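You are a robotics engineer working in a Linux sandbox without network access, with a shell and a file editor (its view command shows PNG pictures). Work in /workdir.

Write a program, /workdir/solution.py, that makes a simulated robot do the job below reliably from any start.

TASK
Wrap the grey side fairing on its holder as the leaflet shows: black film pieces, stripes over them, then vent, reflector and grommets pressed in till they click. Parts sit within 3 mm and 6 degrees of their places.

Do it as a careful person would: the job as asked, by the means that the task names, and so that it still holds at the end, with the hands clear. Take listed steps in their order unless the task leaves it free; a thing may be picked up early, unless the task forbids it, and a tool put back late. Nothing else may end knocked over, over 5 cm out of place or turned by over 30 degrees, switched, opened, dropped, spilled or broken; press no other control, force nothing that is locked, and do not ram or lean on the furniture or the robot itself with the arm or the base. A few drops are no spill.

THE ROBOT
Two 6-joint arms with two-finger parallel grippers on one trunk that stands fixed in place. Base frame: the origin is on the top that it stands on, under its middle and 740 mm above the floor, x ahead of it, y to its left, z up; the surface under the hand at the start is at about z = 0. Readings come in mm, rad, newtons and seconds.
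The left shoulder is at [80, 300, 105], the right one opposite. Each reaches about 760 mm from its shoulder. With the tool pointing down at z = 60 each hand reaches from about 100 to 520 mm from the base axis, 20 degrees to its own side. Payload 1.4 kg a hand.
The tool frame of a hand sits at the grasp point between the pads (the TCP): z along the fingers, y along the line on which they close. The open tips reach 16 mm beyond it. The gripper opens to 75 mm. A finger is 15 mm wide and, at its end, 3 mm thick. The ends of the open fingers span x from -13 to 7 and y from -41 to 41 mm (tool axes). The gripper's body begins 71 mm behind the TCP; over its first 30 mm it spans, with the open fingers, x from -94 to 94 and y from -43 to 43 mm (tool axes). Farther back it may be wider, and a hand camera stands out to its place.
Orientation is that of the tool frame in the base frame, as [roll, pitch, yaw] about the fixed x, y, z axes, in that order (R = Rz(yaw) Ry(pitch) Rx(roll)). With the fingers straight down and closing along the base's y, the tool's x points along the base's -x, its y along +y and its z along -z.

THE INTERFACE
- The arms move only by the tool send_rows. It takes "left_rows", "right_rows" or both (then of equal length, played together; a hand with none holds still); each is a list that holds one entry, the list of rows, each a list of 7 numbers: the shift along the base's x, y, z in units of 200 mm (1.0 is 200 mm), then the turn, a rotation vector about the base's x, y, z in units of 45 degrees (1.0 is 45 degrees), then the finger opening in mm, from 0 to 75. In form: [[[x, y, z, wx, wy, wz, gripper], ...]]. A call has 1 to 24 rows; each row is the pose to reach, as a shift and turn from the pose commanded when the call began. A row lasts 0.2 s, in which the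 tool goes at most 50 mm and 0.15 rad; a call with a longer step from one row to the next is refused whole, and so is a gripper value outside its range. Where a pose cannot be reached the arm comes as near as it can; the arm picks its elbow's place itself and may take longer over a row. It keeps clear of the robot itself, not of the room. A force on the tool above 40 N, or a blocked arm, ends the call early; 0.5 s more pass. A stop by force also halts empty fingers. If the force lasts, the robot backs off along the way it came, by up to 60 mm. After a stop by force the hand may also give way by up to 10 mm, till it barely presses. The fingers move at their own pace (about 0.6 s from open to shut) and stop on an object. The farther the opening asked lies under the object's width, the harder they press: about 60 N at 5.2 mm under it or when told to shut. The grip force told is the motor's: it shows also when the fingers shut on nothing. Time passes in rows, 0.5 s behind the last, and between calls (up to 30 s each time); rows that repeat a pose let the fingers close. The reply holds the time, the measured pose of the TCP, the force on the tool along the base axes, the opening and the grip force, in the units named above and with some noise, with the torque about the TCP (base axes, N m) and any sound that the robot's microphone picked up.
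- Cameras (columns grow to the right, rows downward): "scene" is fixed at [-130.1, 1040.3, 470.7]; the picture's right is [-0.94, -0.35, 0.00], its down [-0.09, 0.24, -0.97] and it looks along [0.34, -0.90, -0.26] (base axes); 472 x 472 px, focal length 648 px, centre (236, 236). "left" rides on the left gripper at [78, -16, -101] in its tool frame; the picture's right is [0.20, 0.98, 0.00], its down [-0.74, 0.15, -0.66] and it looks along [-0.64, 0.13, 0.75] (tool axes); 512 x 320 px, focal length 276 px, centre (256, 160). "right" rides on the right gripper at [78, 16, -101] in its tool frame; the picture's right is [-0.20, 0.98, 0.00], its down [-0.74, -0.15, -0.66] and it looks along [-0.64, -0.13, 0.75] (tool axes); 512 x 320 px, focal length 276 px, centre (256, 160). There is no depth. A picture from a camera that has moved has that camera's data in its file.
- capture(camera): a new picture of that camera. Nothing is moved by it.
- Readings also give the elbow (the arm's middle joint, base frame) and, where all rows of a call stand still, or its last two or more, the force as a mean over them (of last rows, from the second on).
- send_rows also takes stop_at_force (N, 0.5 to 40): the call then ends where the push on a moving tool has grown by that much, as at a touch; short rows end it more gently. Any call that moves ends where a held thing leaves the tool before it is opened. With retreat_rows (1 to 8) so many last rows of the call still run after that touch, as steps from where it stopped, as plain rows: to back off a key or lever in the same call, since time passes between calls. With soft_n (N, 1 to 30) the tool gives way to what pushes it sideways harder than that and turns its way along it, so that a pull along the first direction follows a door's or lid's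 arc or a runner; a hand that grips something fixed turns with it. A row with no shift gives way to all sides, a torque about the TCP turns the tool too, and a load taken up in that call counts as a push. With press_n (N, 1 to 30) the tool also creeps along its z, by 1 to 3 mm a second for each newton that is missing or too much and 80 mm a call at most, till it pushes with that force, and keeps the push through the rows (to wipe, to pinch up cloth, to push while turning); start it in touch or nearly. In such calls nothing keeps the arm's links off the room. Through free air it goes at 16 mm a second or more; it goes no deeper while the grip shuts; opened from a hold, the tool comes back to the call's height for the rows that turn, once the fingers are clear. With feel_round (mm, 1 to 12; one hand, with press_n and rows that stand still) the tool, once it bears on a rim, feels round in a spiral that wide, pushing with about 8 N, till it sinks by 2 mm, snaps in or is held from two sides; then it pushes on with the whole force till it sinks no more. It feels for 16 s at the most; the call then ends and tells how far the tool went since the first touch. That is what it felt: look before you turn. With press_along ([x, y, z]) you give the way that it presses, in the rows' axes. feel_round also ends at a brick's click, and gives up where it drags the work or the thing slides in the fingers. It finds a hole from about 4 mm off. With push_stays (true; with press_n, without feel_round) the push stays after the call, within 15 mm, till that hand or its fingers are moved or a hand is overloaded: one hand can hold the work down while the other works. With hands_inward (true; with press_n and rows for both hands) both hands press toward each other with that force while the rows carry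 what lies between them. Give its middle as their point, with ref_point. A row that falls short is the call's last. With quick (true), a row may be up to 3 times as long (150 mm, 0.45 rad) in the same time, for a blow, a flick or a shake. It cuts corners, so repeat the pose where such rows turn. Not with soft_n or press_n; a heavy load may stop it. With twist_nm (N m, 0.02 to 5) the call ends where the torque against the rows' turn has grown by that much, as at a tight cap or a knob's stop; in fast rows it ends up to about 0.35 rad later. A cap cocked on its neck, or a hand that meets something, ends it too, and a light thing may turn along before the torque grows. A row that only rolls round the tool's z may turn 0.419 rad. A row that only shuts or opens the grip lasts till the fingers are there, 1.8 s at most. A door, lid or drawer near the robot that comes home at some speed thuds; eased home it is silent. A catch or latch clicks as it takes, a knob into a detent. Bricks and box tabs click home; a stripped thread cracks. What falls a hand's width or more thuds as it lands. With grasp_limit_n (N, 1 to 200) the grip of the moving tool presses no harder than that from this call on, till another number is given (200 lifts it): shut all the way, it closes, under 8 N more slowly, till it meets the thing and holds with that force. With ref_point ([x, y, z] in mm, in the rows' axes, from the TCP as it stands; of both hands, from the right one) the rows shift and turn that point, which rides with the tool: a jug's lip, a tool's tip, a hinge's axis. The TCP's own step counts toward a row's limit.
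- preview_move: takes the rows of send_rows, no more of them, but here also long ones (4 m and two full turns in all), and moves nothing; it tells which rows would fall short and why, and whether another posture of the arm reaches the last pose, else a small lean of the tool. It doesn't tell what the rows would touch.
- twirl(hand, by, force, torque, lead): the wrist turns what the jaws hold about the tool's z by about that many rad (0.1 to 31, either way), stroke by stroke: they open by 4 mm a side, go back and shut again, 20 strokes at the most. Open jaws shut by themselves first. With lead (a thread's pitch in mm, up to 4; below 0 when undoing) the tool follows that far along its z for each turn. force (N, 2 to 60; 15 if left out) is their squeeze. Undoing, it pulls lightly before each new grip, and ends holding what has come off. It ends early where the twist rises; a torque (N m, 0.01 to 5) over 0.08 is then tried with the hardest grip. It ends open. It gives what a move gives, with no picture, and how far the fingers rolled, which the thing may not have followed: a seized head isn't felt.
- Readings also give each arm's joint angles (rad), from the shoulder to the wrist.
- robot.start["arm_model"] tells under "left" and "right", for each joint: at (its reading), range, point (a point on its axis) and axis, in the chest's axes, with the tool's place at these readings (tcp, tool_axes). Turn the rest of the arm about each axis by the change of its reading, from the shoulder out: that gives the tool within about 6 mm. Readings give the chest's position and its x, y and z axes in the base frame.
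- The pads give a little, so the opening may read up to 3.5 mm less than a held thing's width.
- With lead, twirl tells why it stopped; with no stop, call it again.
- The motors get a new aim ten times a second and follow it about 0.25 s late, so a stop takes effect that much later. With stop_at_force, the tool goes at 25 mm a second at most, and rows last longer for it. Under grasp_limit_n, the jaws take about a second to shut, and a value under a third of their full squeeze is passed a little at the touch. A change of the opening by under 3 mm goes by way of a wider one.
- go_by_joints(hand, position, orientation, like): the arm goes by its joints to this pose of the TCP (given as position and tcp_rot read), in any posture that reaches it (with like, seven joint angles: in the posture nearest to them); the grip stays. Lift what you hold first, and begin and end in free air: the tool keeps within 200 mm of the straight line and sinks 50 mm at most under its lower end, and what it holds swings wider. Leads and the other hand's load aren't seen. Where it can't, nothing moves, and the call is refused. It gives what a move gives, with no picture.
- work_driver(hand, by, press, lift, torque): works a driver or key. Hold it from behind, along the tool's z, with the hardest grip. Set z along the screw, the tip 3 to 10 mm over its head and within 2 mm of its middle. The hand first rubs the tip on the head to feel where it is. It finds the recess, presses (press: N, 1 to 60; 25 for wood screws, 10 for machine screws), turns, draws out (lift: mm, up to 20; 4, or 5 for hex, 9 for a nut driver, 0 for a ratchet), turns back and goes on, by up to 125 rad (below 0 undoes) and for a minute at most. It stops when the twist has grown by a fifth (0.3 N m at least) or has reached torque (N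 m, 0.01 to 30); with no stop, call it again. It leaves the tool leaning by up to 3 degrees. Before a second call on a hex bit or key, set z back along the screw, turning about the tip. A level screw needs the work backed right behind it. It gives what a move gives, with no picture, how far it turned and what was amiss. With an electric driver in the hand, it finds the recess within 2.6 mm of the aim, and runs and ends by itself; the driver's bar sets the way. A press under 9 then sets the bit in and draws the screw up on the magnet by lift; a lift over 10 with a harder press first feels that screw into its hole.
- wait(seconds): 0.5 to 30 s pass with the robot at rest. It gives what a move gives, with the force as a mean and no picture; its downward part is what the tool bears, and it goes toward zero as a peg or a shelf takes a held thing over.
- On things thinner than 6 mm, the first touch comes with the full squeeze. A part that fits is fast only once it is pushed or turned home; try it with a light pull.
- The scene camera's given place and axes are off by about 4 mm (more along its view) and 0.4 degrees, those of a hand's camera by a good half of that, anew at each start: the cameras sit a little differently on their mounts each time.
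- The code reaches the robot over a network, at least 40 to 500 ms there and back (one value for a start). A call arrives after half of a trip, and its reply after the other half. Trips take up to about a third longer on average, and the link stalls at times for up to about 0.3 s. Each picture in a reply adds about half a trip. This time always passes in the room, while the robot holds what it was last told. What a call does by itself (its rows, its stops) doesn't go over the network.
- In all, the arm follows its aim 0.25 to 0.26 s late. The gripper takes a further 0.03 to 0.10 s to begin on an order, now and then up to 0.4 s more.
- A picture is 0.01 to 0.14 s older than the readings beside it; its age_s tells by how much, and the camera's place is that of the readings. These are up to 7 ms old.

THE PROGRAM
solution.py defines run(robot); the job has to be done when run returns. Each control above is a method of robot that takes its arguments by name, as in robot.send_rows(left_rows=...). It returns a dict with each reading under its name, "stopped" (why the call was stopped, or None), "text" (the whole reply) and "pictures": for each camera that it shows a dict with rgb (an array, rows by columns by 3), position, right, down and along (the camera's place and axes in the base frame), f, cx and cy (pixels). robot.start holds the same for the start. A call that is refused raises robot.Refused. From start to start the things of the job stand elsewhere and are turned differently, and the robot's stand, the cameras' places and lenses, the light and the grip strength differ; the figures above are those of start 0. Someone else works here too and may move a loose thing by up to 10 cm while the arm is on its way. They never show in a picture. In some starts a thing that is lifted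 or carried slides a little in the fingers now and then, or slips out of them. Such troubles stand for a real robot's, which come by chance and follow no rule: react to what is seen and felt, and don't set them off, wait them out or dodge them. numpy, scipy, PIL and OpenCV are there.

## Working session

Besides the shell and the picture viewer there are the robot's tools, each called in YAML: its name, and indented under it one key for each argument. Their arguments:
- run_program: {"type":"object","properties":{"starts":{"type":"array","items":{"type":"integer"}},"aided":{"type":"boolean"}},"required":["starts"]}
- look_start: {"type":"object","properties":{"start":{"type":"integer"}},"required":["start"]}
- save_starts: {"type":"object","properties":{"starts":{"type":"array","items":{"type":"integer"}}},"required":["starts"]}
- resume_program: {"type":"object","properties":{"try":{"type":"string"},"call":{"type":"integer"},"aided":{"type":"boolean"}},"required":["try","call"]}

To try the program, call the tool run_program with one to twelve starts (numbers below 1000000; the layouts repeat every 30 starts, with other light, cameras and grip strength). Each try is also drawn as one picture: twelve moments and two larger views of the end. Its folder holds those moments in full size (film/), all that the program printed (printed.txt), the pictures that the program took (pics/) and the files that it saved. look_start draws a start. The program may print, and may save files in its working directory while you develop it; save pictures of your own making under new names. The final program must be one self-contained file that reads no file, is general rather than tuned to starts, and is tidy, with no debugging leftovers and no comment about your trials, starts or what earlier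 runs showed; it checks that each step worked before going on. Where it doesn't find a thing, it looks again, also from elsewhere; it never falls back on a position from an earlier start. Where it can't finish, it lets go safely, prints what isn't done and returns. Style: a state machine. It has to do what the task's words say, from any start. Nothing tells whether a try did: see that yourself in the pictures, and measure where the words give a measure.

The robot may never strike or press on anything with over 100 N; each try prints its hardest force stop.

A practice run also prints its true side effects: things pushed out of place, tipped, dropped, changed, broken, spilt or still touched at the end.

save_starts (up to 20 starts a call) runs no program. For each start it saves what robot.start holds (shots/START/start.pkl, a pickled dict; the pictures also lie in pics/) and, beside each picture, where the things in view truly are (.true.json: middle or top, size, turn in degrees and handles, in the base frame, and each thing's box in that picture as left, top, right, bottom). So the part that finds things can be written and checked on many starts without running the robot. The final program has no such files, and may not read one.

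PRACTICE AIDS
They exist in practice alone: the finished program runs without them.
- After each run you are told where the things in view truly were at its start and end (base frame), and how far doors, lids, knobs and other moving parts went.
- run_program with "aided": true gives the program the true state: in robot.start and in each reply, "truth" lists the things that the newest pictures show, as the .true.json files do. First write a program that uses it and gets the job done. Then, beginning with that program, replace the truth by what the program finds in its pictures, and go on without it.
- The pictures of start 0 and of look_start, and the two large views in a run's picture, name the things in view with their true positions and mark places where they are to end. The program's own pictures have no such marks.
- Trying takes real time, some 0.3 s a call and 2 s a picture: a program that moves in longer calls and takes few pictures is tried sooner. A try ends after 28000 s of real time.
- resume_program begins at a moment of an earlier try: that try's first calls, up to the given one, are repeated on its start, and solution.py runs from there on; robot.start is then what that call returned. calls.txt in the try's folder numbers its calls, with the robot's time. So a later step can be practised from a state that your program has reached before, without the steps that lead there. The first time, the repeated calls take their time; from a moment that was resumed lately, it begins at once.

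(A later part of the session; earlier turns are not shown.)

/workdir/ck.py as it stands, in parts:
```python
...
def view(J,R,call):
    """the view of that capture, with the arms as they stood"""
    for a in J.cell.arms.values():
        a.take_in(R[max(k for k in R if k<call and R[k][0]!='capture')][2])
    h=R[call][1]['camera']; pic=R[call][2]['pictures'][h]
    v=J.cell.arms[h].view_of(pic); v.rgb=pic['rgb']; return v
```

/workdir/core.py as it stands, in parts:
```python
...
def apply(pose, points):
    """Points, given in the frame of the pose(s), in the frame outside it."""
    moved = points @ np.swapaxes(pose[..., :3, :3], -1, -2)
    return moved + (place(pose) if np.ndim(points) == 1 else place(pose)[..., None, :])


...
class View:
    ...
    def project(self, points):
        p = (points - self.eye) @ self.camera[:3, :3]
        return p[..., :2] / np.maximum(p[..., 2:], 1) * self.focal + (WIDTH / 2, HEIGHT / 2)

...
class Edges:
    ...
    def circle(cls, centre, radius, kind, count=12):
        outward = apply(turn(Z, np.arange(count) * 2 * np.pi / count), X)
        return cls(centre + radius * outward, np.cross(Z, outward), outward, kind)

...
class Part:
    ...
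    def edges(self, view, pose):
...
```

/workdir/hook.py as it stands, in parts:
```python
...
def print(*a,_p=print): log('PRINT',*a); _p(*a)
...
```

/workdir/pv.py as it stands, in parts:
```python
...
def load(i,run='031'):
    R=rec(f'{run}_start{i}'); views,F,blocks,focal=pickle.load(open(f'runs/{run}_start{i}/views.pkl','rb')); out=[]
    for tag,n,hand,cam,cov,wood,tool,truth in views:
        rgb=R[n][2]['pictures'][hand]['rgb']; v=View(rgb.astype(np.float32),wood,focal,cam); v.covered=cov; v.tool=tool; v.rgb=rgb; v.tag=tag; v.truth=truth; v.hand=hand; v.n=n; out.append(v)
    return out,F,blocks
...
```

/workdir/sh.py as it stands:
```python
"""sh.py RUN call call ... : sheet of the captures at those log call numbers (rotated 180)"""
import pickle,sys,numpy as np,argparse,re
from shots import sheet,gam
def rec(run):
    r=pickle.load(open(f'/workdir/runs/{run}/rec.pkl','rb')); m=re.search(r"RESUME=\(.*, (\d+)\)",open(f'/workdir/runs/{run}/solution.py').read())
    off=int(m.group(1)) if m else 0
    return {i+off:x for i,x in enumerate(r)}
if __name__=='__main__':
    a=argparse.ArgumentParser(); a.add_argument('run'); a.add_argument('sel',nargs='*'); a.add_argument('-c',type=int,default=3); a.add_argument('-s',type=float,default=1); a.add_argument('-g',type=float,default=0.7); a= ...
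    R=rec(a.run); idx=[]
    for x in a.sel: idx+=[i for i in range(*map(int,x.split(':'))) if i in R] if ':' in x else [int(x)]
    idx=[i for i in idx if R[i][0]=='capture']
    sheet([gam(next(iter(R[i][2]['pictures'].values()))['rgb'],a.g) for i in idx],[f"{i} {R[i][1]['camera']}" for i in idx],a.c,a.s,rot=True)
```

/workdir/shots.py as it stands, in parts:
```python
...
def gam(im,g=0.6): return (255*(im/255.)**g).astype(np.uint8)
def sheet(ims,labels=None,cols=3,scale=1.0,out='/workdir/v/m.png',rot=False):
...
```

```bash
cd /workdir; cat runs/033_start0/log.txt | grep -v "fit " | cut -c1-200 | head -150
```

```text
[0] cwd /workdir/runs/033_start0
[0] STATE survey  t 0.0
[53] STATE next_piece  t 101.2
[53] STATE begin vent t 101.2
[55] scan unseen 754 [('g', 379, -185, 0.1), ('v', 476, -159, 0.1)]
[59] examine vent [ 476. -159.   11.] (array([ 483.2, -161.3,   11.3]), 'tilt 1')
[59] STATE approach vent t 114.2
[59] plan vent right vent pick z [ 0.02  0.18 -0.98] x [0.05 0.98 0.18] place z [-0.    0.17 -0.98] x [-0.01  0.98  0.17] [ 273. -165.   42.]
[63] STATE take vent t 124.9
[68] in_hand True tips [-0.93  1.07  3.72] z [-0.18 -0.08 -0.98] opening 22.8
[68] STATE bring vent t 132.3
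[70] in_hand True tips [-0.98  0.43  3.96] z [-0.22 -0.07 -0.97] opening 22.8
[70] STATE insert vent t 135.4
[73] probe [2.22 0.06] -> [ 3.61  0.86 -0.03] turn [ 0.08 -0.02  0.11] F [0.5 0.4 0.7] 
[79] probe [ 2.38 -2.1 ] -> [ 1.41 -2.96  4.35] turn [0.19 0.2  0.37] F [1.4 0.  3.4] 
[85] probe [ 0.54 -0.62] -> [ 0.46 -1.19  4.39] turn [ 0.31  0.32 -0.  ] F [ 0.7 -0.6  5. ] 
[90] probe [ 1.51 -1.63] -> [ 1.12 -2.42  4.07] turn [-0.08  0.11 -0.14] F [ 0.5 -0.9  6.2] 
[95] probe [1.86 0.22] -> [ 1.45 -0.79  4.09] turn [0.03 0.1  0.12] F [-0.8 -1.   4.9] 
[99] probe [ 2.01 -0.11] -> [ 1.55 -0.51  3.89] turn [-0.35  0.12 -0.07] F [ 1.6 -1.5  5.2] 
[104] probe [-0.35  1.44] -> [-0.69  1.04  3.53] turn [0.05 0.5  0.13] F [0.5 0.6 2.7] 
[110] probe [ 2.42 -0.65] -> [ 2.43 -0.28  4.49] turn [ 0.09  0.21 -0.18] F [0.7 0.  4.4] 
[114] probe [2.34 2.15] -> [2.85 0.94 0.28] turn [-0.57  0.17  0.1 ] F [ 0.  -0.2  0.8] 
[118] probe [-1.61  0.54] -> [-2.09  0.75  3.45] turn [0.32 0.1  0.28] F [0.1 0.7 2.8] 
[121] in_hand True tips [-1.01  0.3   3.77] z [-0.23 -0.07 -0.97] opening 22.9
[124] probe [0. 0.] -> [-0.28 -1.19  4.49] turn [ 0.11  0.28 -0.03] F [ 0.  -0.8  4.5] 
[129] probe [0.5 0.5] -> [-0.32 -0.95  4.4 ] turn [-0.06  0.12  0.18] F [ 0.8 -1.3  4.3] 
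[135] probe [0.5 1. ] -> [-0.33  0.87  3.12] turn [-0.05  0.17  0.19] F [0.7 0.2 3. ] 
[136] push -4.0 force [ 0.2 -0.2  2.6] part-goal [ 1.09 -0.34  2.5 ] op 22.9 
[137] push -6.0 force [0.7 0.2 7.3] part-goal [2.01 0.2  0.5 ] op 22.9 
[138] push -8.0 force [ 0.  -1.6  8.8] part-goal [2.05 0.14 0.2 ] op 22.9 
[139] push -10.0 force [ 0.  -0.6 11.1] part-goal [ 2.37  0.02 -0.01] op 22.9 
[140] push -12.0 force [-0.6 -0.1 12.7] part-goal [ 2.8  -0.3  -0.21] op 22.9 
[143] STATE press vent t 223.3
[148] push -4.0 force [-1.2  0.8  3.9] part-goal [ 1.18  0.54 13.27] op 0.0 
[149] push -6.0 force [-1.5 -0.5  6.4] part-goal [ 1.83  0.51 13.07] op 0.0 
[150] push -8.0 force [-0.1 -0.1  8. ] part-goal [ 2.05  0.62 12.88] op 0.0 
[151] push -10.0 force [ 0.8  0.1 10.5] part-goal [ 1.99  0.5  12.68] op 0.0 
[152] push -12.0 force [-0.2  0.1 12.8] part-goal [ 2.92  0.86 12.38] op 0.0 
[153] push -15.0 force [-0.1 -2.  14.6] part-goal [ 2.85  0.54 12.08] op 0.0 
[154] push -18.0 force [-0.4 -1.5 20.3] part-goal [ 2.95  0.45 11.67] op 0.0 
[155] push -22.0 force [-0.1 -0.8 21.2] part-goal [ 3.92  0.48 10.67] op 0.0 
[157] STATE check vent t 241.3
[159] STATE next_piece  t 243.4
[159] STATE begin reflector t 243.4
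[161] scan unseen 723 [('g', 379, -185, 0.1)]
[164] scan unseen 621 [('g', 379, -185, 0.1), ('g', 444, 78, 0.3)]
[166] scan unseen 596 [('g', 444, 78, 0.3), ('g', 379, -185, 0.1), ('v', 430, -81, 1.0)]
[168] scan unseen 494 [('g', 444, 78, 0.3), ('g', 379, -185, 0.1), ('v', 430, -81, 1.0), ('r', 433, -353, 0.1)]
[172] examine reflector [ 433. -353.   11.] (array([ 441.6, -359.9,   10. ]), 'tilt 1')
[172] STATE approach reflector t 269.6
[172] plan reflector right reflector pick z [ 0.02 -0.01 -1.  ] x [-0.25 -0.97  0.  ] place z [-0.  0. -1.] x [ 0.01 -1.   -0.  ] [ 273. -214.   42.]
[175] STATE take reflector t 273.5
[179] in_hand True tips [-0.94 -2.46  0.14] z [-0.02 -0.03 -1.  ] opening 22.8
[179] STATE bring reflector t 279.6
[181] in_hand True tips [-0.78 -2.17 -1.03] z [-0.04 -0.08 -1.  ] opening 22.8
[181] STATE insert reflector t 283.0
[185] probe [-2.07 -1.32] -> [-1.96 -1.59  6.69] turn [-0.05 -0.23  0.01] F [0.4 1.2 7.1] 
[190] probe [1.51 0.41] -> [1.29 0.22 6.74] turn [-0.11 -0.05  0.11] F [0.  1.8 7.9] 
[194] probe [-2.03 -0.33] -> [-2.13 -0.83  6.58] turn [-0.09  0.07  0.16] F [0.2 1.5 8.3] 
[199] probe [-0.1 -1.7] -> [-0.49 -1.91  6.71] turn [-0.16 -0.2   0.18] F [0.2 1.1 8.1] 
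[205] probe [ 1.17 -1.93] -> [ 0.3  -2.58  6.72] turn [-0.2  0.1  0.1] F [0.6 1.7 7.7] 
[209] probe [-0.54  0.08] -> [-1.38 -0.99  6.9 ] turn [-0.43 -0.13 -0.11] F [0.5 1.3 7. ] 
[213] probe [-0.35  0.43] -> [-0.59  0.22  6.61] turn [-0.1   0.01  0.05] F [-0.5  1.1  7.1] 
[217] probe [1.19 2.28] -> [0.68 1.42 1.8 ] turn [-0.32  0.24 -0.14] F [ 1.2 -0.2  2.4] 
[222] probe [-1.08  0.74] -> [-1.83  0.21  6.69] turn [-0.28  0.    0.28] F [0.2 0.7 7.2] 
[226] probe [ 0.98 -1.04] -> [ 0.58 -1.26  6.93] turn [-0.12 -0.04  0.11] F [0.5 2.7 8.5] 
[229] in_hand True tips [-0.69 -1.63 -2.05] z [-0.05 -0.07 -1.  ] opening 22.6
[232] probe [0. 0.] -> [0.06 0.08 2.31] turn [ 0.09 -0.12  0.26] F [-0.6  0.9  2.6] 
[233] push -4.0 force [-0.8  1.   5.4] part-goal [-0.16  0.61  2.01] op 22.6 
[234] push -6.0 force [0.  1.2 7.1] part-goal [-0.01  0.79  2.21] op 22.6 
[235] push -8.0 force [-1.4 -0.1  8.2] part-goal [-0.09  0.83  2.01] op 22.6 
[236] push -10.0 force [-0.9  0.7 11.5] part-goal [-0.07  0.94  1.81] op 22.6 
[237] push -12.0 force [-2.  -0.4 13.4] part-goal [-0.13  1.08  1.71] op 22.6 
[240] STATE press reflector t 356.0
[245]   ! send_rows ['right_rows'] heard: snap
[247] STATE check reflector t 365.0
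[249] STATE next_piece  t 366.9
[249] STATE begin grommet t 366.9
[253] examine grommet [ 379. -185.   11.] (array([ 382.5, -186.4,   12.5]), 'tilt 0')
[253] STATE approach grommet t 374.9
[253] plan grommet right grommet 2 pick z [ 0. -0. -1.] x [-1.    0.06 -0.  ] place z [-0.  0. -1.] x [ 0.01 -1.   -0.  ] [ 282. -309.   24.]
[256] STATE take grommet t 380.5
[260] in_hand True tips [-2.39 -0.08  1.5 ] z [ 0.01  0.   -1.  ] opening 18.0
[260] STATE bring grommet t 386.5
[262] in_hand True tips [-2.69  0.04  1.8 ] z [ 0.02  0.   -1.  ] opening 18.0
[262] STATE insert grommet t 390.6
[265] probe [-1.19 -1.01] -> [-1.59 -1.65  4.83] turn [ 0.03 -0.01 -0.32] F [0.8 0.2 5.4] 
[271] probe [ 1.57 -2.04] -> [ 1.15 -1.56  5.94] turn [ 0.02 -0.01  0.08] F [0.3 0.1 7.9] 
[277] probe [0.5  1.14] -> [0.18 1.32 0.19] turn [ 0.04 -0.4   0.09] F [0.7 0.4 1. ] 
[282] probe [-1.56 -2.22] -> [-2.   -0.65  5.92] turn [-0.08 -0.01 -0.1 ] F [0. 1. 8.] 
[286] probe [-1.13  0.79] -> [-1.58  0.83  6.01] turn [-0.19 -0.01 -0.04] F [0.1 0.1 7.3] 
[291] probe [ 0.31 -1.75] -> [ 0.16 -1.47  6.03] turn [-0.09  0.28  0.36] F [0. 1. 7.] 
[296] probe [-0.34  0.85] -> [0.26 1.43 5.1 ] turn [-0.08 -0.01  0.19] F [0.3 1.3 4. ] 
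[301] probe [-0.39  0.67] -> [-0.43  1.55  3.79] turn [ 0.03 -0.06  0.02] F [0.3 1.4 1.4] 
[306] probe [2.34 0.92] -> [1.74 1.55 0.47] turn [0.25 0.28 0.37] F [-1.2 -0.8  0.8] 
[310] probe [-0.54 -1.56] -> [-1.2  -0.47  4.81] turn [-0.08  0.11 -0.04] F [-0.2  0.6  4.4] 
[313] in_hand True tips [-2.5   0.25  1.51] z [ 0.01  0.01 -1.  ] opening 17.8
[315] probe [0. 0.] -> [ 0.67  1.19 -0.35] turn [0.27 0.2  0.09] F [-0.8  0.1  1.8] 
[316] push -4.0 force [ 0.3 -0.5  4.5] part-goal [ 0.6   0.88 -1.46] op 17.8 
[317] push -6.0 force [-0.2  0.1  5.8] part-goal [ 0.72  0.87 -1.86] op 17.8 
[318] push -8.0 force [0.4 0.1 8.7] part-goal [ 0.54  0.87 -2.36] op 17.8 
[319] push -10.0 force [ 0.4 -0.8  8.3] part-goal [ 0.34  1.   -2.87] op 18.0 
[320]   ! send_rows ['right_rows'] heard: snap
[320] push -12.0 force [-0.6 -1.  12.5] part-goal [ 0.14  0.81 -3.87] op 18.0 snap
[321]   ! send_rows ['right_rows'] heard: pop
[323] STATE press grommet t 464.1
[327]   ! send_rows ['right_rows'] heard: snap
[329] STATE check grommet t 472.4
[331] STATE next_piece  t 474.7
[331] STATE begin grommet t 474.7
[336] examine grommet [444.  78.  11.] (array([443.2,  76.5,   5.5]), 'tilt 1')
[336] STATE approach grommet t 485.4
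[336] plan grommet left grommet 3 pick z [ 0.13 -0.08 -0.99] x [-0.85  0.5  -0.16] place z [ 0.17  0.   -0.98] x [-0.98 -0.01 -0.17] [ 202. -135.   24.]
[339] STATE take grommet t 490.2
[344] in_hand True tips [ 0.83 -0.19  2.54] z [ 0.14 -0.09 -0.99] opening 16.9
[344] STATE bring grommet t 497.5
[346] in_hand True tips [ 1.02 -0.32  2.35] z [ 0.13 -0.09 -0.99] opening 16.9
[346] STATE insert grommet t 502.1
[347] in_hand True tips [ 1.02 -0.33  2.33] z [ 0.13 -0.09 -0.99] opening 16.9
[351]   ! send_rows ['left_rows'] heard: snap
[351] probe [0. 0.] -> [-1.2   0.26  0.51] turn [ 0.36 -0.01 -0.25] F [ 0.2 -1.3  0.7] snap
[354] STATE check grommet t 512.1
[356] STATE next_piece  t 514.5
[356] STATE begin grommet t 514.5
[359] scan unseen 479 [('v', 430, -81, 1.0)]
[361] scan unseen 469 [('v', 430, -81, 1.0), ('g', 492, -299, 0.4)]
[365] examine grommet [ 492. -299.   11.] (array([ 493.1, -300.4,   11.7]), 'tilt 0')
[365] STATE approach grommet t 533.4
[365] plan grommet right grommet 1 pick z [-0.  0. -1.] x [ 0.29 -0.96 -0.  ] place z [ 0.  0. -1.] x [-0.96 -0.27 -0.  ] [ 339. -216.   24.]
[368] STATE take grommet t 538.3
[372] in_hand True tips [ 0.33 -1.8   0.2 ] z [-0.01  0.01 -1.  ] opening 16.9
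[372] STATE bring grommet t 544.2
[374] in_hand True tips [ 0.5  -0.82 -1.05] z [-0.    0.01 -1.  ] opening 16.9
[374] STATE insert grommet t 548.7
[375] in_hand True tips [ 0.46 -0.46 -1.58] z [-0.01  0.01 -1.  ] opening 16.9
[378] probe [0. 0.] -> [-0.4   0.98  4.42] turn [ 0.34  0.11 -0.17] F [0.5 0.2 1.5] 
[383] probe [ 0.5 -0.5] -> [ 0.93 -0.1   6.68] turn [ 0.21  0.13 -0.29] F [2.4 0.4 5.6] 
[387] probe [-1. -1.] -> [-0.62 -1.7   6.87] turn [ 0.15 -0.3   0.11] F [-0.1 -0.5  5.9] 
[392] probe [-1.5  0. ] -> [-1.46 -0.14  2.  ] turn [ 0.05 -0.32 -0.12] F [ 1.6 -0.7  3.3] 
[393] push -4.0 force [ 1.7 -0.3  5.6] part-goal [0.18 0.09 1.79] op 16.9 
[394] push -6.0 force [1.3 0.4 6.5] part-goal [0.29 0.07 1.69] op 16.9 
[395] push -8.0 force [ 0.8 -0.1  8.9] part-goal [0.69 0.1  1.49] op 16.9 
[396] push -10.0 force [ 0.6 -0.3 10.3] part-goal [0.6  0.08 1.29] op 16.9 
[397] push -12.0 force [ 0.7 -0.3 10.6] part-goal [0.5  0.08 1.09] op 16.9 
[400] STATE press grommet t 579.8
[405]   ! send_rows ['right_rows'] heard: snap
[407] STATE check grommet t 589.3
[409] STATE next_piece  t 593.7
[409] STATE finish  t 593.7
[410] cpu 21.58214349
```

```bash
cd /workdir && grep -l feel_round runs/*/calls.txt runs/*/*.py *.py 2>/dev/null | head; ls runs/032_start0; head -c 600 runs/032_start0/calls.txt; grep -v "   fit " runs/032_start0/log.txt | cut -c1-260 | sed -n 5,40p
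```

```text
runs/032_start0/solution.py
runs/032_start14/solution.py
runs/032_start30/solution.py
runs/032_start35/solution.py
runs/032_start37/solution.py
runs/032_start5/solution.py
runs/032_start7/solution.py
runs/032_start90/solution.py
calls.txt
ck.pkl
film
film.png
log.txt
pics
printed.txt
rec.pkl
solution.py
1 1.4 s send_rows
2 2.6 s send_rows
3 4.2 s send_rows
4 7.1 s send_rows
5 7.2 s capture
6 10.0 s send_rows
7 10.1 s capture
8 16.0 s send_rows
9 17.4 s send_rows
10 17.5 s capture
11 23.2 s send_rows
12 24.2 s send_rows
13 24.3 s capture
14 26.4 s send_rows
15 26.5 s capture
16 32.4 s send_rows
17 33.9 s send_rows
18 34.0 s capture
19 39.8 s send_rows
20 39.9 s capture
21 41.9 s send_rows
22 42.0 s capture
23 43.6 s send_rows
24 43.6 s capture
25 47.5 s send_rows
26 49.8 s send_rows
27 49.9 s capture
28 51.7 s send_rows
29 51.8 s capture
30 54.8 s send_rows
31 54.9 s capture
32 57.9 s send_row[54] scan unseen 754 [('g', 379, -187, 0.2), ('v', 477, -160, 0.1)]
[58] examine vent [ 477. -160.   11.] (array([ 484.7, -163.1,   11.3]), 'tilt 0')
[58] STATE approach vent t 109.9
[58] plan vent right vent pick z [ 0.01  0.18 -0.98] x [0.06 0.98 0.18] place z [-0.    0.17 -0.98] x [-0.    0.98  0.17] [ 273. -165.   42.]
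[62] STATE take vent t 121.7
[66] in_hand True tips [-1.04  1.2   4.29] z [-0.19 -0.08 -0.98] opening 22.9
[66] STATE insert vent t 127.6
[68] in_hand True tips [-1.07  0.77  4.18] z [-0.23 -0.08 -0.97] opening 22.9
[72]   ! send_rows ['right_rows'] the right tool went since the first touch: [0.3, -0.2, -0.3]
[72] push 10 {'feel_round': 4} force [-1.9 -0.2 10.9] tips-goal [-0.98  1.71  0.15] op 22.9 t 153.0
[73] push 24 {} force [-2.7 -4.6 19.8] tips-goal [-2.25  1.3  -0.73] op 22.9 t 154.7
[76] STATE press vent t 158.7
[79] push 24 {} force [ 0.2 -2.8 16.7] tips-goal [7.14 6.16 0.06] op 22.8 t 164.1
[81] STATE next_piece  t 166.8
[81] STATE begin reflector t 166.8
[84] scan unseen 723 [('g', 379, -187, 0.2)]
[87] scan unseen 623 [('g', 379, -187, 0.2), ('g', 444, 76, 0.4)]
[89] scan unseen 600 [('g', 444, 76, 0.4), ('g', 379, -187, 0.2), ('v', 431, -82, 1.1)]
[91] scan unseen 497 [('g', 444, 76, 0.4), ('g', 379, -187, 0.2), ('v', 431, -82, 1.1), ('r', 433, -355, 0.0)]
[95] examine reflector [ 433. -355.   11.] (array([ 439.9, -359.6,   11.9]), 'tilt 1')
[95] STATE approach reflector t 194.9
[95] plan reflector right reflector pick z [ 0.02 -0.01 -1.  ] x [-0.49 -0.87 -0.  ] place z [-0.  0. -1.] x [ 0. -1. -0.] [ 273. -214.   42.]
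[98] STATE take reflector t 198.9
[104] in_hand True tips [-0.51 -0.35  1.29] z [-0.02 -0.03 -1.  ] opening 22.6
[104] STATE insert reflector t 207.4
[106] in_hand True tips [-0.1  -0.01 -0.06] z [-0.02 -0.07 -1.  ] opening 22.6
[109]   ! send_rows ['right_rows'] the right tool went since the first touch: [0.3, 0.1, 0.0]
[109] push 10 {'feel_round': 4} force [-0.4  1.3  8.8] tips-goal [0.5  0.37 0.13] op 22.6 t 232.0
[110] push 24 {} force [-2.2  2.7 22.8] tips-goal [ 0.53  0.24 -0.67] op 22.6 t 233.8
[113] STATE press reflector t 237.3
[116] push 24 {} force [-1.   2.4 15.2] tips-goal [ 0.51  0.72 -0.19] op 22.5 t 241.5
[118] STATE next_piece  t 244.3
[118] STATE begin grommet t 244.3
[122] examine grommet [ 379. -187.   11.] (array([ 382.3, -187.5,   12.3]), 'tilt 0')
[122] STATE approach grommet t 253.2
[122] plan grommet right grommet 2 pick z [ 0.    0.01 -1.  ] x [-1.  0. -0.] place z [-0.  0. -1.] x [ 0. -1. -0.] [ 281. -309.   24.]
```

```bash
cd /workdir && for r in 033_start60 033_start5; do grep -n -B12 "no longer" runs/$r/log.txt | cut -c1-200 | grep -v "File\|\^\^\|self\.\|raise" | head -24; done; cat mx.py | head -30; python3 - <<'E'
import pickle
R=pickle.load(open('/workdir/runs/033_start0/rec.pkl','rb'))
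print([ (n,list(o.keys())) for n,k,o in R[1:7] if n=='capture'][:1]); print(R[5][2]['text']); print(R[245][2]['heard'], R[244][2].get('heard','none'))
E
```

```text
155-    try: main(_Robot(robot))
158-    drive(job,lambda n,p: job.cell.arms['left'].reply['t']>650)
161-    job.step()
168:<run_path>.Trouble: the reflector is no longer where it was
355-    try: main(_Robot(robot))
358-    drive(job,lambda n,p: job.cell.arms['left'].reply['t']>650)
361-    job.step()
368:<run_path>.Trouble: the grommet is no longer where it was
"""mx.py [-c cols] [-s scale] [-z x,y,w,h] run:call ... -> v/m.png"""
import sys,argparse,numpy as np
from sh import rec
from shots import sheet,gam
a=argparse.ArgumentParser(); a.add_argument('sel',nargs='*'); a.add_argument('-c',type=int,default=3); a.add_argument('-s',type=float,default=1); a.add_argument('-g',type=float,default=0.6); a.add_argument('-z',default=None); a=a.parse_args()
ims,names=[],[]; C={}
for s in a.sel:
    run,calls=s.split(':'); R=C.setdefault(run,None) or rec(run); C[run]=R
    for c in calls.split(','):
        for i in (range(int(c.split('-')[0]),int(c.split('-')[1])+1) if '-' in c else [int(c)]):
            if i in R and R[i][0]=='capture':
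                im=gam(next(iter(R[i][2]['pictures'].values()))['rgb'],a.g)[::-1,::-1]
                if a.z: x,y,w,h=map(int,a.z.split(',')); im=im[y:y+h,x:x+w]
                ims.append(np.ascontiguousarray(im)); names.append(f'{run.split("start")[-1]}:{i}')
sheet(ims,names,a.c,a.s)
[('capture', ['stopped', 'text', 'taken', 'pictures'])]
taken
snap none
```

```bash
cd /workdir && for r in 033_start60 033_start5; do grep  "^\[" runs/$r/log.txt | tail -12 | cut -c1-200 ; done; cat ck.py; python3 - <<'E'
import pickle,glob
for f in glob.glob('/workdir/runs/03[23]_*/rec.pkl'):
    R=pickle.load(open(f,'rb'))
    print(f,[(i,n,o['heard']) for i,(n,k,o) in enumerate(R) if 'heard' in o])
E
```

```text
[153]    fit fit_jointly 38/62 [-1.36  1.71 -5.4   0.   -0.    0.  ]
[153]    fit fit_jointly 32/75 [-0.99 -0.35  0.82 -0.   -0.    0.  ]
[153]    fit fit_jointly 82/136 [  1.92  -0.1    0.11  -0.6  -17.38   2.24]
[153]    fit fit_jointly 41/60 [ 0.96 -0.19  0.07 -0.   -0.   -0.  ]
[153]    fit fit_jointly 44/76 [-0.56 -0.3  -0.57  0.   -0.   -0.  ]
[153]    fit fit_jointly 122/139 [  1.39   0.08   0.23  -0.5  -13.58  -0.93]
[153] examine reflector [ 439. -360.   11.] (array([ 441.4, -357.8,   12.7]), 'tilt 2')
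[153] STATE approach reflector t 231.9
[153] plan reflector right reflector pick z [ 0.03  0.17 -0.98] x [ 0.03 -0.98 -0.17] place z [-0.    0.17 -0.98] x [ 0.01 -0.98 -0.17] [ 274. -213.   42.]
[156]    fit fit_part 10/71 [-0.31  1.61  1.35  0.    0.01  0.  ]
[156] Traceback (most recent call last):
[156] cpu 12.874395745000001
[405]    fit fit_jointly 38/55 [-0.29  0.02  1.48  0.   -0.    0.  ]
[405]    fit fit_jointly 39/56 [ 0.64  0.28  2.8  -0.   -0.   -0.  ]
[405]    fit fit_jointly 100/112 [  0.91  -0.08   0.58  -0.75 -11.78   0.94]
[405]    fit fit_jointly 51/55 [-0.03  0.41 -1.45  0.   -0.    0.  ]
[405]    fit fit_jointly 49/57 [-0.66 -0.15 -1.24 -0.   -0.   -0.  ]
[405]    fit fit_jointly 102/114 [ 0.33  0.12 -0.01  1.37 -3.56 -0.49]
[405] examine grommet [ 380. -252.   11.] (array([ 378.3, -252.8,    9.8]), 'tilt 1')
[405] STATE approach grommet t 612.8
[405] plan grommet right grommet 3 pick z [-0.    0.16 -0.99] x [ 0.   -0.99 -0.16] place z [ 0.17 -0.05 -0.98] x [-0.95  0.27 -0.17] [240. -38.  24.]
[408]    fit fit_part 9/62 [ 1.49  3.39  4.29 -0.11  0.17 -0.  ]
[408] Traceback (most recent call last):
[408] cpu 18.25035226
"""load(RUN) -> (namespace, {call: job loader}, rec)"""
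import pickle,io,runpy,os,sys,numpy as np,core
from sh import rec
class FR:
    class Refused(Exception): pass
def job(run,call):
    ck=pickle.load(open(f'/workdir/runs/{run}/ck.pkl','rb')); call=max(k for k in ck if k<=call)
    class U(pickle.Unpickler):
        def persistent_load(s,p): return FR() if p=='robot' else FR.Refused if p[0]=='refused' else core.FILMS[p[1]] if p[0]=='film' else core.PARTS[p[1]] if p[0]=='part' else getattr(core,p[1])
    J=U(io.BytesIO(ck[call])).load()
    if not hasattr(J,'work'): J.work=J.queue[0] if J.queue else None
    return J
def view(J,R,call):
    """the view of that capture, with the arms as they stood"""
    for a in J.cell.arms.values():
        a.take_in(R[max(k for k in R if k<call and R[k][0]!='capture')][2])
    h=R[call][1]['camera']; pic=R[call][2]['pictures'][h]
    v=J.cell.arms[h].view_of(pic); v.rgb=pic['rgb']; return v
/workdir/runs/033_start74/rec.pkl []
/workdir/runs/032_start90/rec.pkl []
/workdir/runs/032_start30/rec.pkl []
/workdir/runs/033_start155/rec.pkl []
/workdir/runs/033_start95/rec.pkl []
/workdir/runs/032_start35/rec.pkl []
/workdir/runs/033_start97/rec.pkl []
/workdir/runs/033_start60/rec.pkl [(131, 'send_rows', 'snap')]
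/workdir/runs/033_start5/rec.pkl [(148, 'send_rows', 'snap'), (312, 'send_rows', 'snap'), (388, 'send_rows', 'snap'), (389, 'send_rows', 'pop'), (397, 'send_rows', 'snap')]
/workdir/runs/033_start44/rec.pkl []
/workdir/runs/033_start37/rec.pkl []
/workdir/runs/033_start35/rec.pkl []
/workdir/runs/032_start14/rec.pkl []
/workdir/runs/033_start150/rec.pkl []
/workdir/runs/033_start67/rec.pkl [(207, 'send_rows', 'snap'), (295, 'send_rows', 'snap'), (404, 'send_rows', 'snap')]
/workdir/runs/033_start0/rec.pkl [(245, 'send_rows', 'snap'), (320, 'send_rows', 'snap'), (321, 'send_rows', 'pop'), (327, 'send_rows', 'snap'), (351, 'send_rows', 'snap'), (405, 'send_rows', 'snap')]
/workdir/runs/032_start37/rec.pkl []
/workdir/runs/032_start5/rec.pkl [(147, 'send_rows', 'snap'), (150, 'send_rows', 'pop'), (158, 'send_rows', 'thud')]
/workdir/runs/032_start0/rec.pkl []
/workdir/runs/032_start7/rec.pkl [(93, 'send_rows', 'snap'), (95, 'send_rows', 'pop')]
```

```bash
cd /workdir && cat src/c_see.py | sed -n 1,244p; cat > t_pg.py <<'E'
import sys,ck,core,cv2,numpy as np
from core import *
from shots import sheet,gam
ims=[];names=[]
for s in sys.argv[1:]:
    run,call=s.split(':'); call=int(call); J=ck.job(run,call); R=ck.rec(run); w=J.work; v=ck.view(J,R,call)
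    im=np.ascontiguousarray(cv2.resize(gam(v.rgb,0.6),None,fx=2,fy=2))
    e=w.part.edges(v,w.pose)
    for p in v.project(apply(w.pose,e.points)): cv2.circle(im,tuple((2*p).astype(int).tolist()),1,(0,255,0),-1)
    ims.append(np.ascontiguousarray(im[::-1,::-1])); names.append(s)
sheet(ims,names,1,1)
E
python3 t_pg.py 033_start60:156 033_start5:408
```

```text
# ---------------------------------------------------------------------------------- pictures

WIDTH, HEIGHT = 512, 320
WOOD = vec(1.22, 1.04, 0.74)
# What marks an edge: weights on the rise, from inside to outside, of brightness, warmth and redness.
DARK = [(3.3, 0, 0)] * 2
BRIGHT = [(-3.3, 0, 0)] * 2
CREASE = [(9, 0, 0), (-9, 0, 0)]
GREY = [(0, 3.5, 0)] * 2
WOODEN = [(0, -3.5, 0)] * 2
DARK_GREY = [(3.3, 0, 0), (0, 3.5, 0)]
RED = [(0, 0, -1.5)] * 2
TEAL = [(0, 0, 1.8)] * 2
ORANGE = [(0, -1.2, 0)] * 2


def sample(image, pixels):
    """The image at pixels[n, ..., 2]."""
    flat = (pixels.reshape(len(pixels), -1, 2) - 0.5).astype(np.float32)
    values = cv2.remap(image, flat[..., 0], flat[..., 1], cv2.INTER_LINEAR, borderMode=cv2.BORDER_REPLICATE)
    return values.reshape(pixels.shape[:-1] + image.shape[2:])


def fill(image, polygon, value=1):
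    points = np.round((np.clip(polygon, -4000, 4000) - 0.5) * 8).astype(np.int32)
    cv2.fillConvexPoly(image, cv2.convexHull(points), value, cv2.LINE_8, 3)


def wood_colour(rgb):
    """Colour of the bench in this picture, or None if too little of it shows."""
    pixels = cv2.blur(rgb, (3, 3))[::3, ::3].reshape(-1, 3) + 3.0
    warm, red = np.log(pixels[:, 0] / pixels[:, 2]), np.log(pixels[:, 0] / pixels[:, 1])
    wood = (warm > 0.34) & (warm < 0.75) & (red > 0.08) & (red < 0.36) & (pixels[:, 1] > 30)
    return np.median(pixels[wood], 0) if wood.mean() > 0.05 else None


class View:
    """A picture as brightness (the bench is 1), warmth and redness, with its camera's pose."""

    def __init__(self, rgb, wood, focal, camera):
        r, g, b = cv2.split((rgb * (WOOD / wood)).astype(np.float32))
        self.layers = np.dstack([(r + g + b) / 3, cv2.GaussianBlur(r - b, (0, 0), 0.6),
                                 cv2.GaussianBlur(r - g, (0, 0), 0.6)])
        self.focal, self.camera = focal, camera
        self.covered = np.zeros((HEIGHT, WIDTH), np.uint8)

    @property
    def eye(self):
        return place(self.camera)

    def depth(self, points):
        return (points - self.eye) @ self.camera[:3, 2]

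    def project(self, points):
        p = (points - self.eye) @ self.camera[:3, :3]
        return p[..., :2] / np.maximum(p[..., 2:], 1) * self.focal + (WIDTH / 2, HEIGHT / 2)

    def ray(self, pixels):
        flat = (pixels - vec(WIDTH / 2, HEIGHT / 2)) / self.focal
        return unit(flat @ self.camera[:3, :2].T + self.camera[:3, 2])

    def on_level(self, pixels, z):
        ray = self.ray(pixels)
        return self.eye + ray * (z - self.eye[2]) / np.minimum(ray[..., 2:], -1e-3)

    def shows(self, points, border=3):
        """Which points are in the picture and not behind the robot."""
        pixels = self.project(points)
        inside = ((pixels > border) & (pixels < (WIDTH - border, HEIGHT - border))).all(-1)
        column, row = np.moveaxis(np.where(inside[..., None], pixels, 0).astype(int), -1, 0)
        return inside & (self.depth(points) > 20) & (self.covered[row, column] == 0)

    def cover(self, pieces, grow):
        mask = np.zeros_like(self.covered)
        for piece in pieces:
            if self.depth(piece).max() > 10:
                fill(mask, self.project(piece))
        self.covered |= cv2.dilate(mask, np.ones((2 * grow + 1,) * 2, np.uint8))

    def without(self, pieces, grow):
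        """A copy of the view with these pieces covered."""
        view = copy.copy(self)
        view.covered = self.covered.copy()
        view.cover(pieces, grow)
        return view

    def colours(self, pixels=None):
        """Brightness, and warmth and redness relative to it, at the pixels or in the whole picture."""
        smooth = cv2.GaussianBlur(self.layers, (0, 0), 0.8)
        light, warm, red = np.moveaxis(smooth if pixels is None else sample(smooth, pixels), -1, 0)
        return light, warm / (light + 0.1), red / (light + 0.1)


class Edges:
    """Points on a model's edges, each with its direction, the way out and the kind of its contrast."""

    def __init__(self, points, along, outward, kinds):
        self.points, self.along, self.outward = points, along, outward
        self.kinds = np.broadcast_to(kinds, (len(points), 2, 3))

    def __getitem__(self, chosen):
        return Edges(self.points[chosen], self.along[chosen], self.outward[chosen], self.kinds[chosen])

    def __len__(self):
        return len(self.points)

    @classmethod
    def join(cls, several):
        return cls(*(np.concatenate([getattr(e, name) for e in several])
                     for name in ('points', 'along', 'outward', 'kinds')))

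    @classmethod
    def line(cls, a, b, kind, spacing, up=Z):
        """The edge from a to b of a face that lies on its left."""
        t = spaced(a, b, spacing, 2)[:-1, None]
        along = np.tile(unit(b - a), (len(t), 1))
        return cls(a + t * (b - a), along, unit(np.cross(along, up)), kind)

    @classmethod
    def polygon(cls, points, kind, spacing, up=Z):
        return cls.join([cls.line(a, b, kind, spacing, up) for a, b in sides(points)])

    @classmethod
    def circle(cls, centre, radius, kind, count=12):
        outward = apply(turn(Z, np.arange(count) * 2 * np.pi / count), X)
        return cls(centre + radius * outward, np.cross(Z, outward), outward, kind)

    @classmethod
    def outline(cls, pieces, kinds, view, pose, spacing=2.5):
        """The silhouette of convex pieces at that pose, a point every few pixels."""
        flat = [view.project(apply(pose, piece)) for piece in pieces]
        hulls = [cv2.convexHull(u.astype(np.float32), returnPoints=False)[:, 0] for u in flat]
        eye = apply(inv(pose), view.eye)
        found = []
        for piece, u, hull, kind in zip(pieces, flat, hulls, kinds):
            following = np.roll(hull, -1)
            ends = np.r_[0, np.cumsum(norm(u[following] - u[hull]))]
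            at = np.arange(spacing / 2, min(ends[-1], 3000), spacing)
            k = np.searchsorted(ends, at) - 1
            a, b = piece[hull[k]], piece[following[k]]
            points = a + ((at - ends[k]) / np.diff(ends)[k])[:, None] * (b - a)
            found.append(cls(points, unit(b - a), unit(np.cross(b - a, points - eye)), kind))
        edges = cls.join(found)
        pixel = np.median(norm(edges.points - eye)) / view.focal
        probe = view.project(apply(pose, edges.points + 1.5 * pixel * edges.outward))
        free = np.ones(len(edges), bool)
        for u, hull in zip(flat, hulls):
            a, side = u[hull], u[np.roll(hull, -1)] - u[hull]
            off = probe[:, None] - a
            free &= (side[:, 0] * off[..., 1] - side[:, 1] * off[..., 0]).min(1) < 0
        return edges[free]

    def at(self, pose):
        r = pose[:3, :3].T
        return Edges(apply(pose, self.points), self.along @ r, self.outward @ r, self.kinds)

    def facing(self, eye):
        return (unit(eye - self.points) * self.outward).sum(-1)


def search_edges(view, edges, reach):
    """Looks across each edge for its contrast: the edge's normal in the picture, how many pixels
    out the contrast lies, and whether it was found."""
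    pixels = view.project(edges.points)
    along = unit(view.project(edges.points + 0.5 * edges.along) - pixels)
    normal = along[:, ::-1] * (1, -1)
    normal *= np.sign(((view.project(edges.points + 0.5 * edges.outward) - pixels) * normal).sum(1))[:, None]
    offsets = np.arange(-reach - 1.5, reach + 1.6, 0.5)
    spots = pixels[:, None] + offsets[:, None] * normal[:, None]
    profile = sample(view.layers, spots[:, :, None] + vec(-1, 0, 1)[:, None] * along[:, None, None]).mean(2)
    rise, offsets = profile[:, 4:] - profile[:, :-4], offsets[2:-2]
    score = np.einsum('nsc,nkc->nsk', rise, edges.kinds).max(-1)
    contrast = score / (0.5 * (profile[:, 4:, 0] + profile[:, :-4, 0]) + 0.15)
    peak = (score[:, 1:-1] >= score[:, :-2]) & (score[:, 1:-1] >= score[:, 2:])
    liking = np.minimum(contrast, 1.2 + 0.2 * contrast) * np.exp(-0.5 * (offsets / reach) ** 2)
    best = np.argmax(liking[:, 1:-1] * peak, 1) + 1
    rows = np.arange(len(best))
    before, here, after = (score[rows, best + k] for k in (-1, 0, 1))
    fine = 0.25 * (before - after) / np.minimum(before - 2 * here + after, -1e-6)
    return normal, offsets[best] + np.clip(fine, -0.5, 0.5), peak[rows, best - 1] & (contrast[rows, best] > 0.35)


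def best_step(slopes, misses, found, reach, prior, strayed):
    """A robust least-squares step toward found edges, its information, and how many of them then agree."""
    step = np.zeros(len(prior))
    for scale in (reach / 2, reach / 3, reach / 5, reach / 5):
        weights = found / (1 + ((misses - slopes @ step) / scale) ** 2) / max(0.6, reach / 3) ** 2
        info = (slopes.T * weights) @ slopes
        step = np.linalg.solve(info + prior, slopes.T @ (weights * misses) - prior @ strayed)
    return step, info, int((found & (abs(misses - slopes @ step) < 1)).sum())


class Fit:
    """Fits a model's pose to the edges in some views.

    edges_in(view, pose) gives the edges, in the model's frame, that the view should show. spread is
    how far the pose may stray from the first guess (shift and turn, model axes), and reaches are
    the search widths in pixels, one for each round.
    """

    def __init__(self, views, edges_in, pose, spread, reaches):
        self.pose, prior = pose, np.diag(1 / np.square(spread))
        for reach in reaches:
            rows = [self._measure(view, edges_in(view, self.pose), reach) for view in views]
            slopes, misses, found = (np.concatenate(column) for column in zip(*rows))
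            step, self.info, self.found = best_step(slopes, misses, found, reach, prior, step_of(inv(pose) @ self.pose))
            self.pose = self.pose @ nudge(step)
        self.seen = len(found)
        self.share = self.found / max(self.seen, 1)

    def _measure(self, view, edges, reach):
        edges = edges[view.shows(apply(self.pose, edges.points))]
        if not len(edges):
            return np.zeros((0, 6)), np.zeros(0), np.zeros(0, bool)
        placed = edges.at(self.pose)
        normal, misses, found = search_edges(view, placed, reach)
        pixels = view.project(placed.points)
        slope = np.stack([((view.project(placed.points + 0.1 * axis) - pixels) * normal).sum(1) / 0.1
                          for axis in self.pose[:3, :3].T], 1)
        return np.c_[slope, np.cross(edges.points, slope)], misses, found


def match_plan(view, z, low, high, evidence, pattern, headings, cell=4.0):
    """Finds a pattern on the level z within an area: its best pose and how well it matches.

    evidence(light, warm, red) rates the picture's colours; pattern holds (polygon, weight) pairs,
    each drawn over the ones before it.
    """
    x, y = np.meshgrid(np.arange(low[0], high[0], cell), np.arange(low[1], high[1], cell))
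    points = np.dstack([x, y, np.full(x.shape, z)])
    plan = (evidence(*view.colours(view.project(points))) * view.shows(points)).astype(np.float32)
    half = int(max(norm(polygon[:, :2]).max() for polygon, _ in pattern) / cell) + 1
    best = (None, -np.inf)
    for heading in headings:
        kernel = np.zeros((2 * half + 1,) * 2, np.float32)
        for polygon, weight in pattern:
            fill(kernel, apply(turn(Z, heading), polygon)[:, :2] / cell + half + 0.5, weight)
        score = cv2.filter2D(plan, -1, kernel / abs(kernel).sum(), borderType=cv2.BORDER_CONSTANT)
        spot = np.unravel_index(score.argmax(), score.shape)
        if score[spot] > best[1]:
            best = shift(points[spot] * (1, 1, 0)) @ turn(Z, heading), score[spot]
    return best
```

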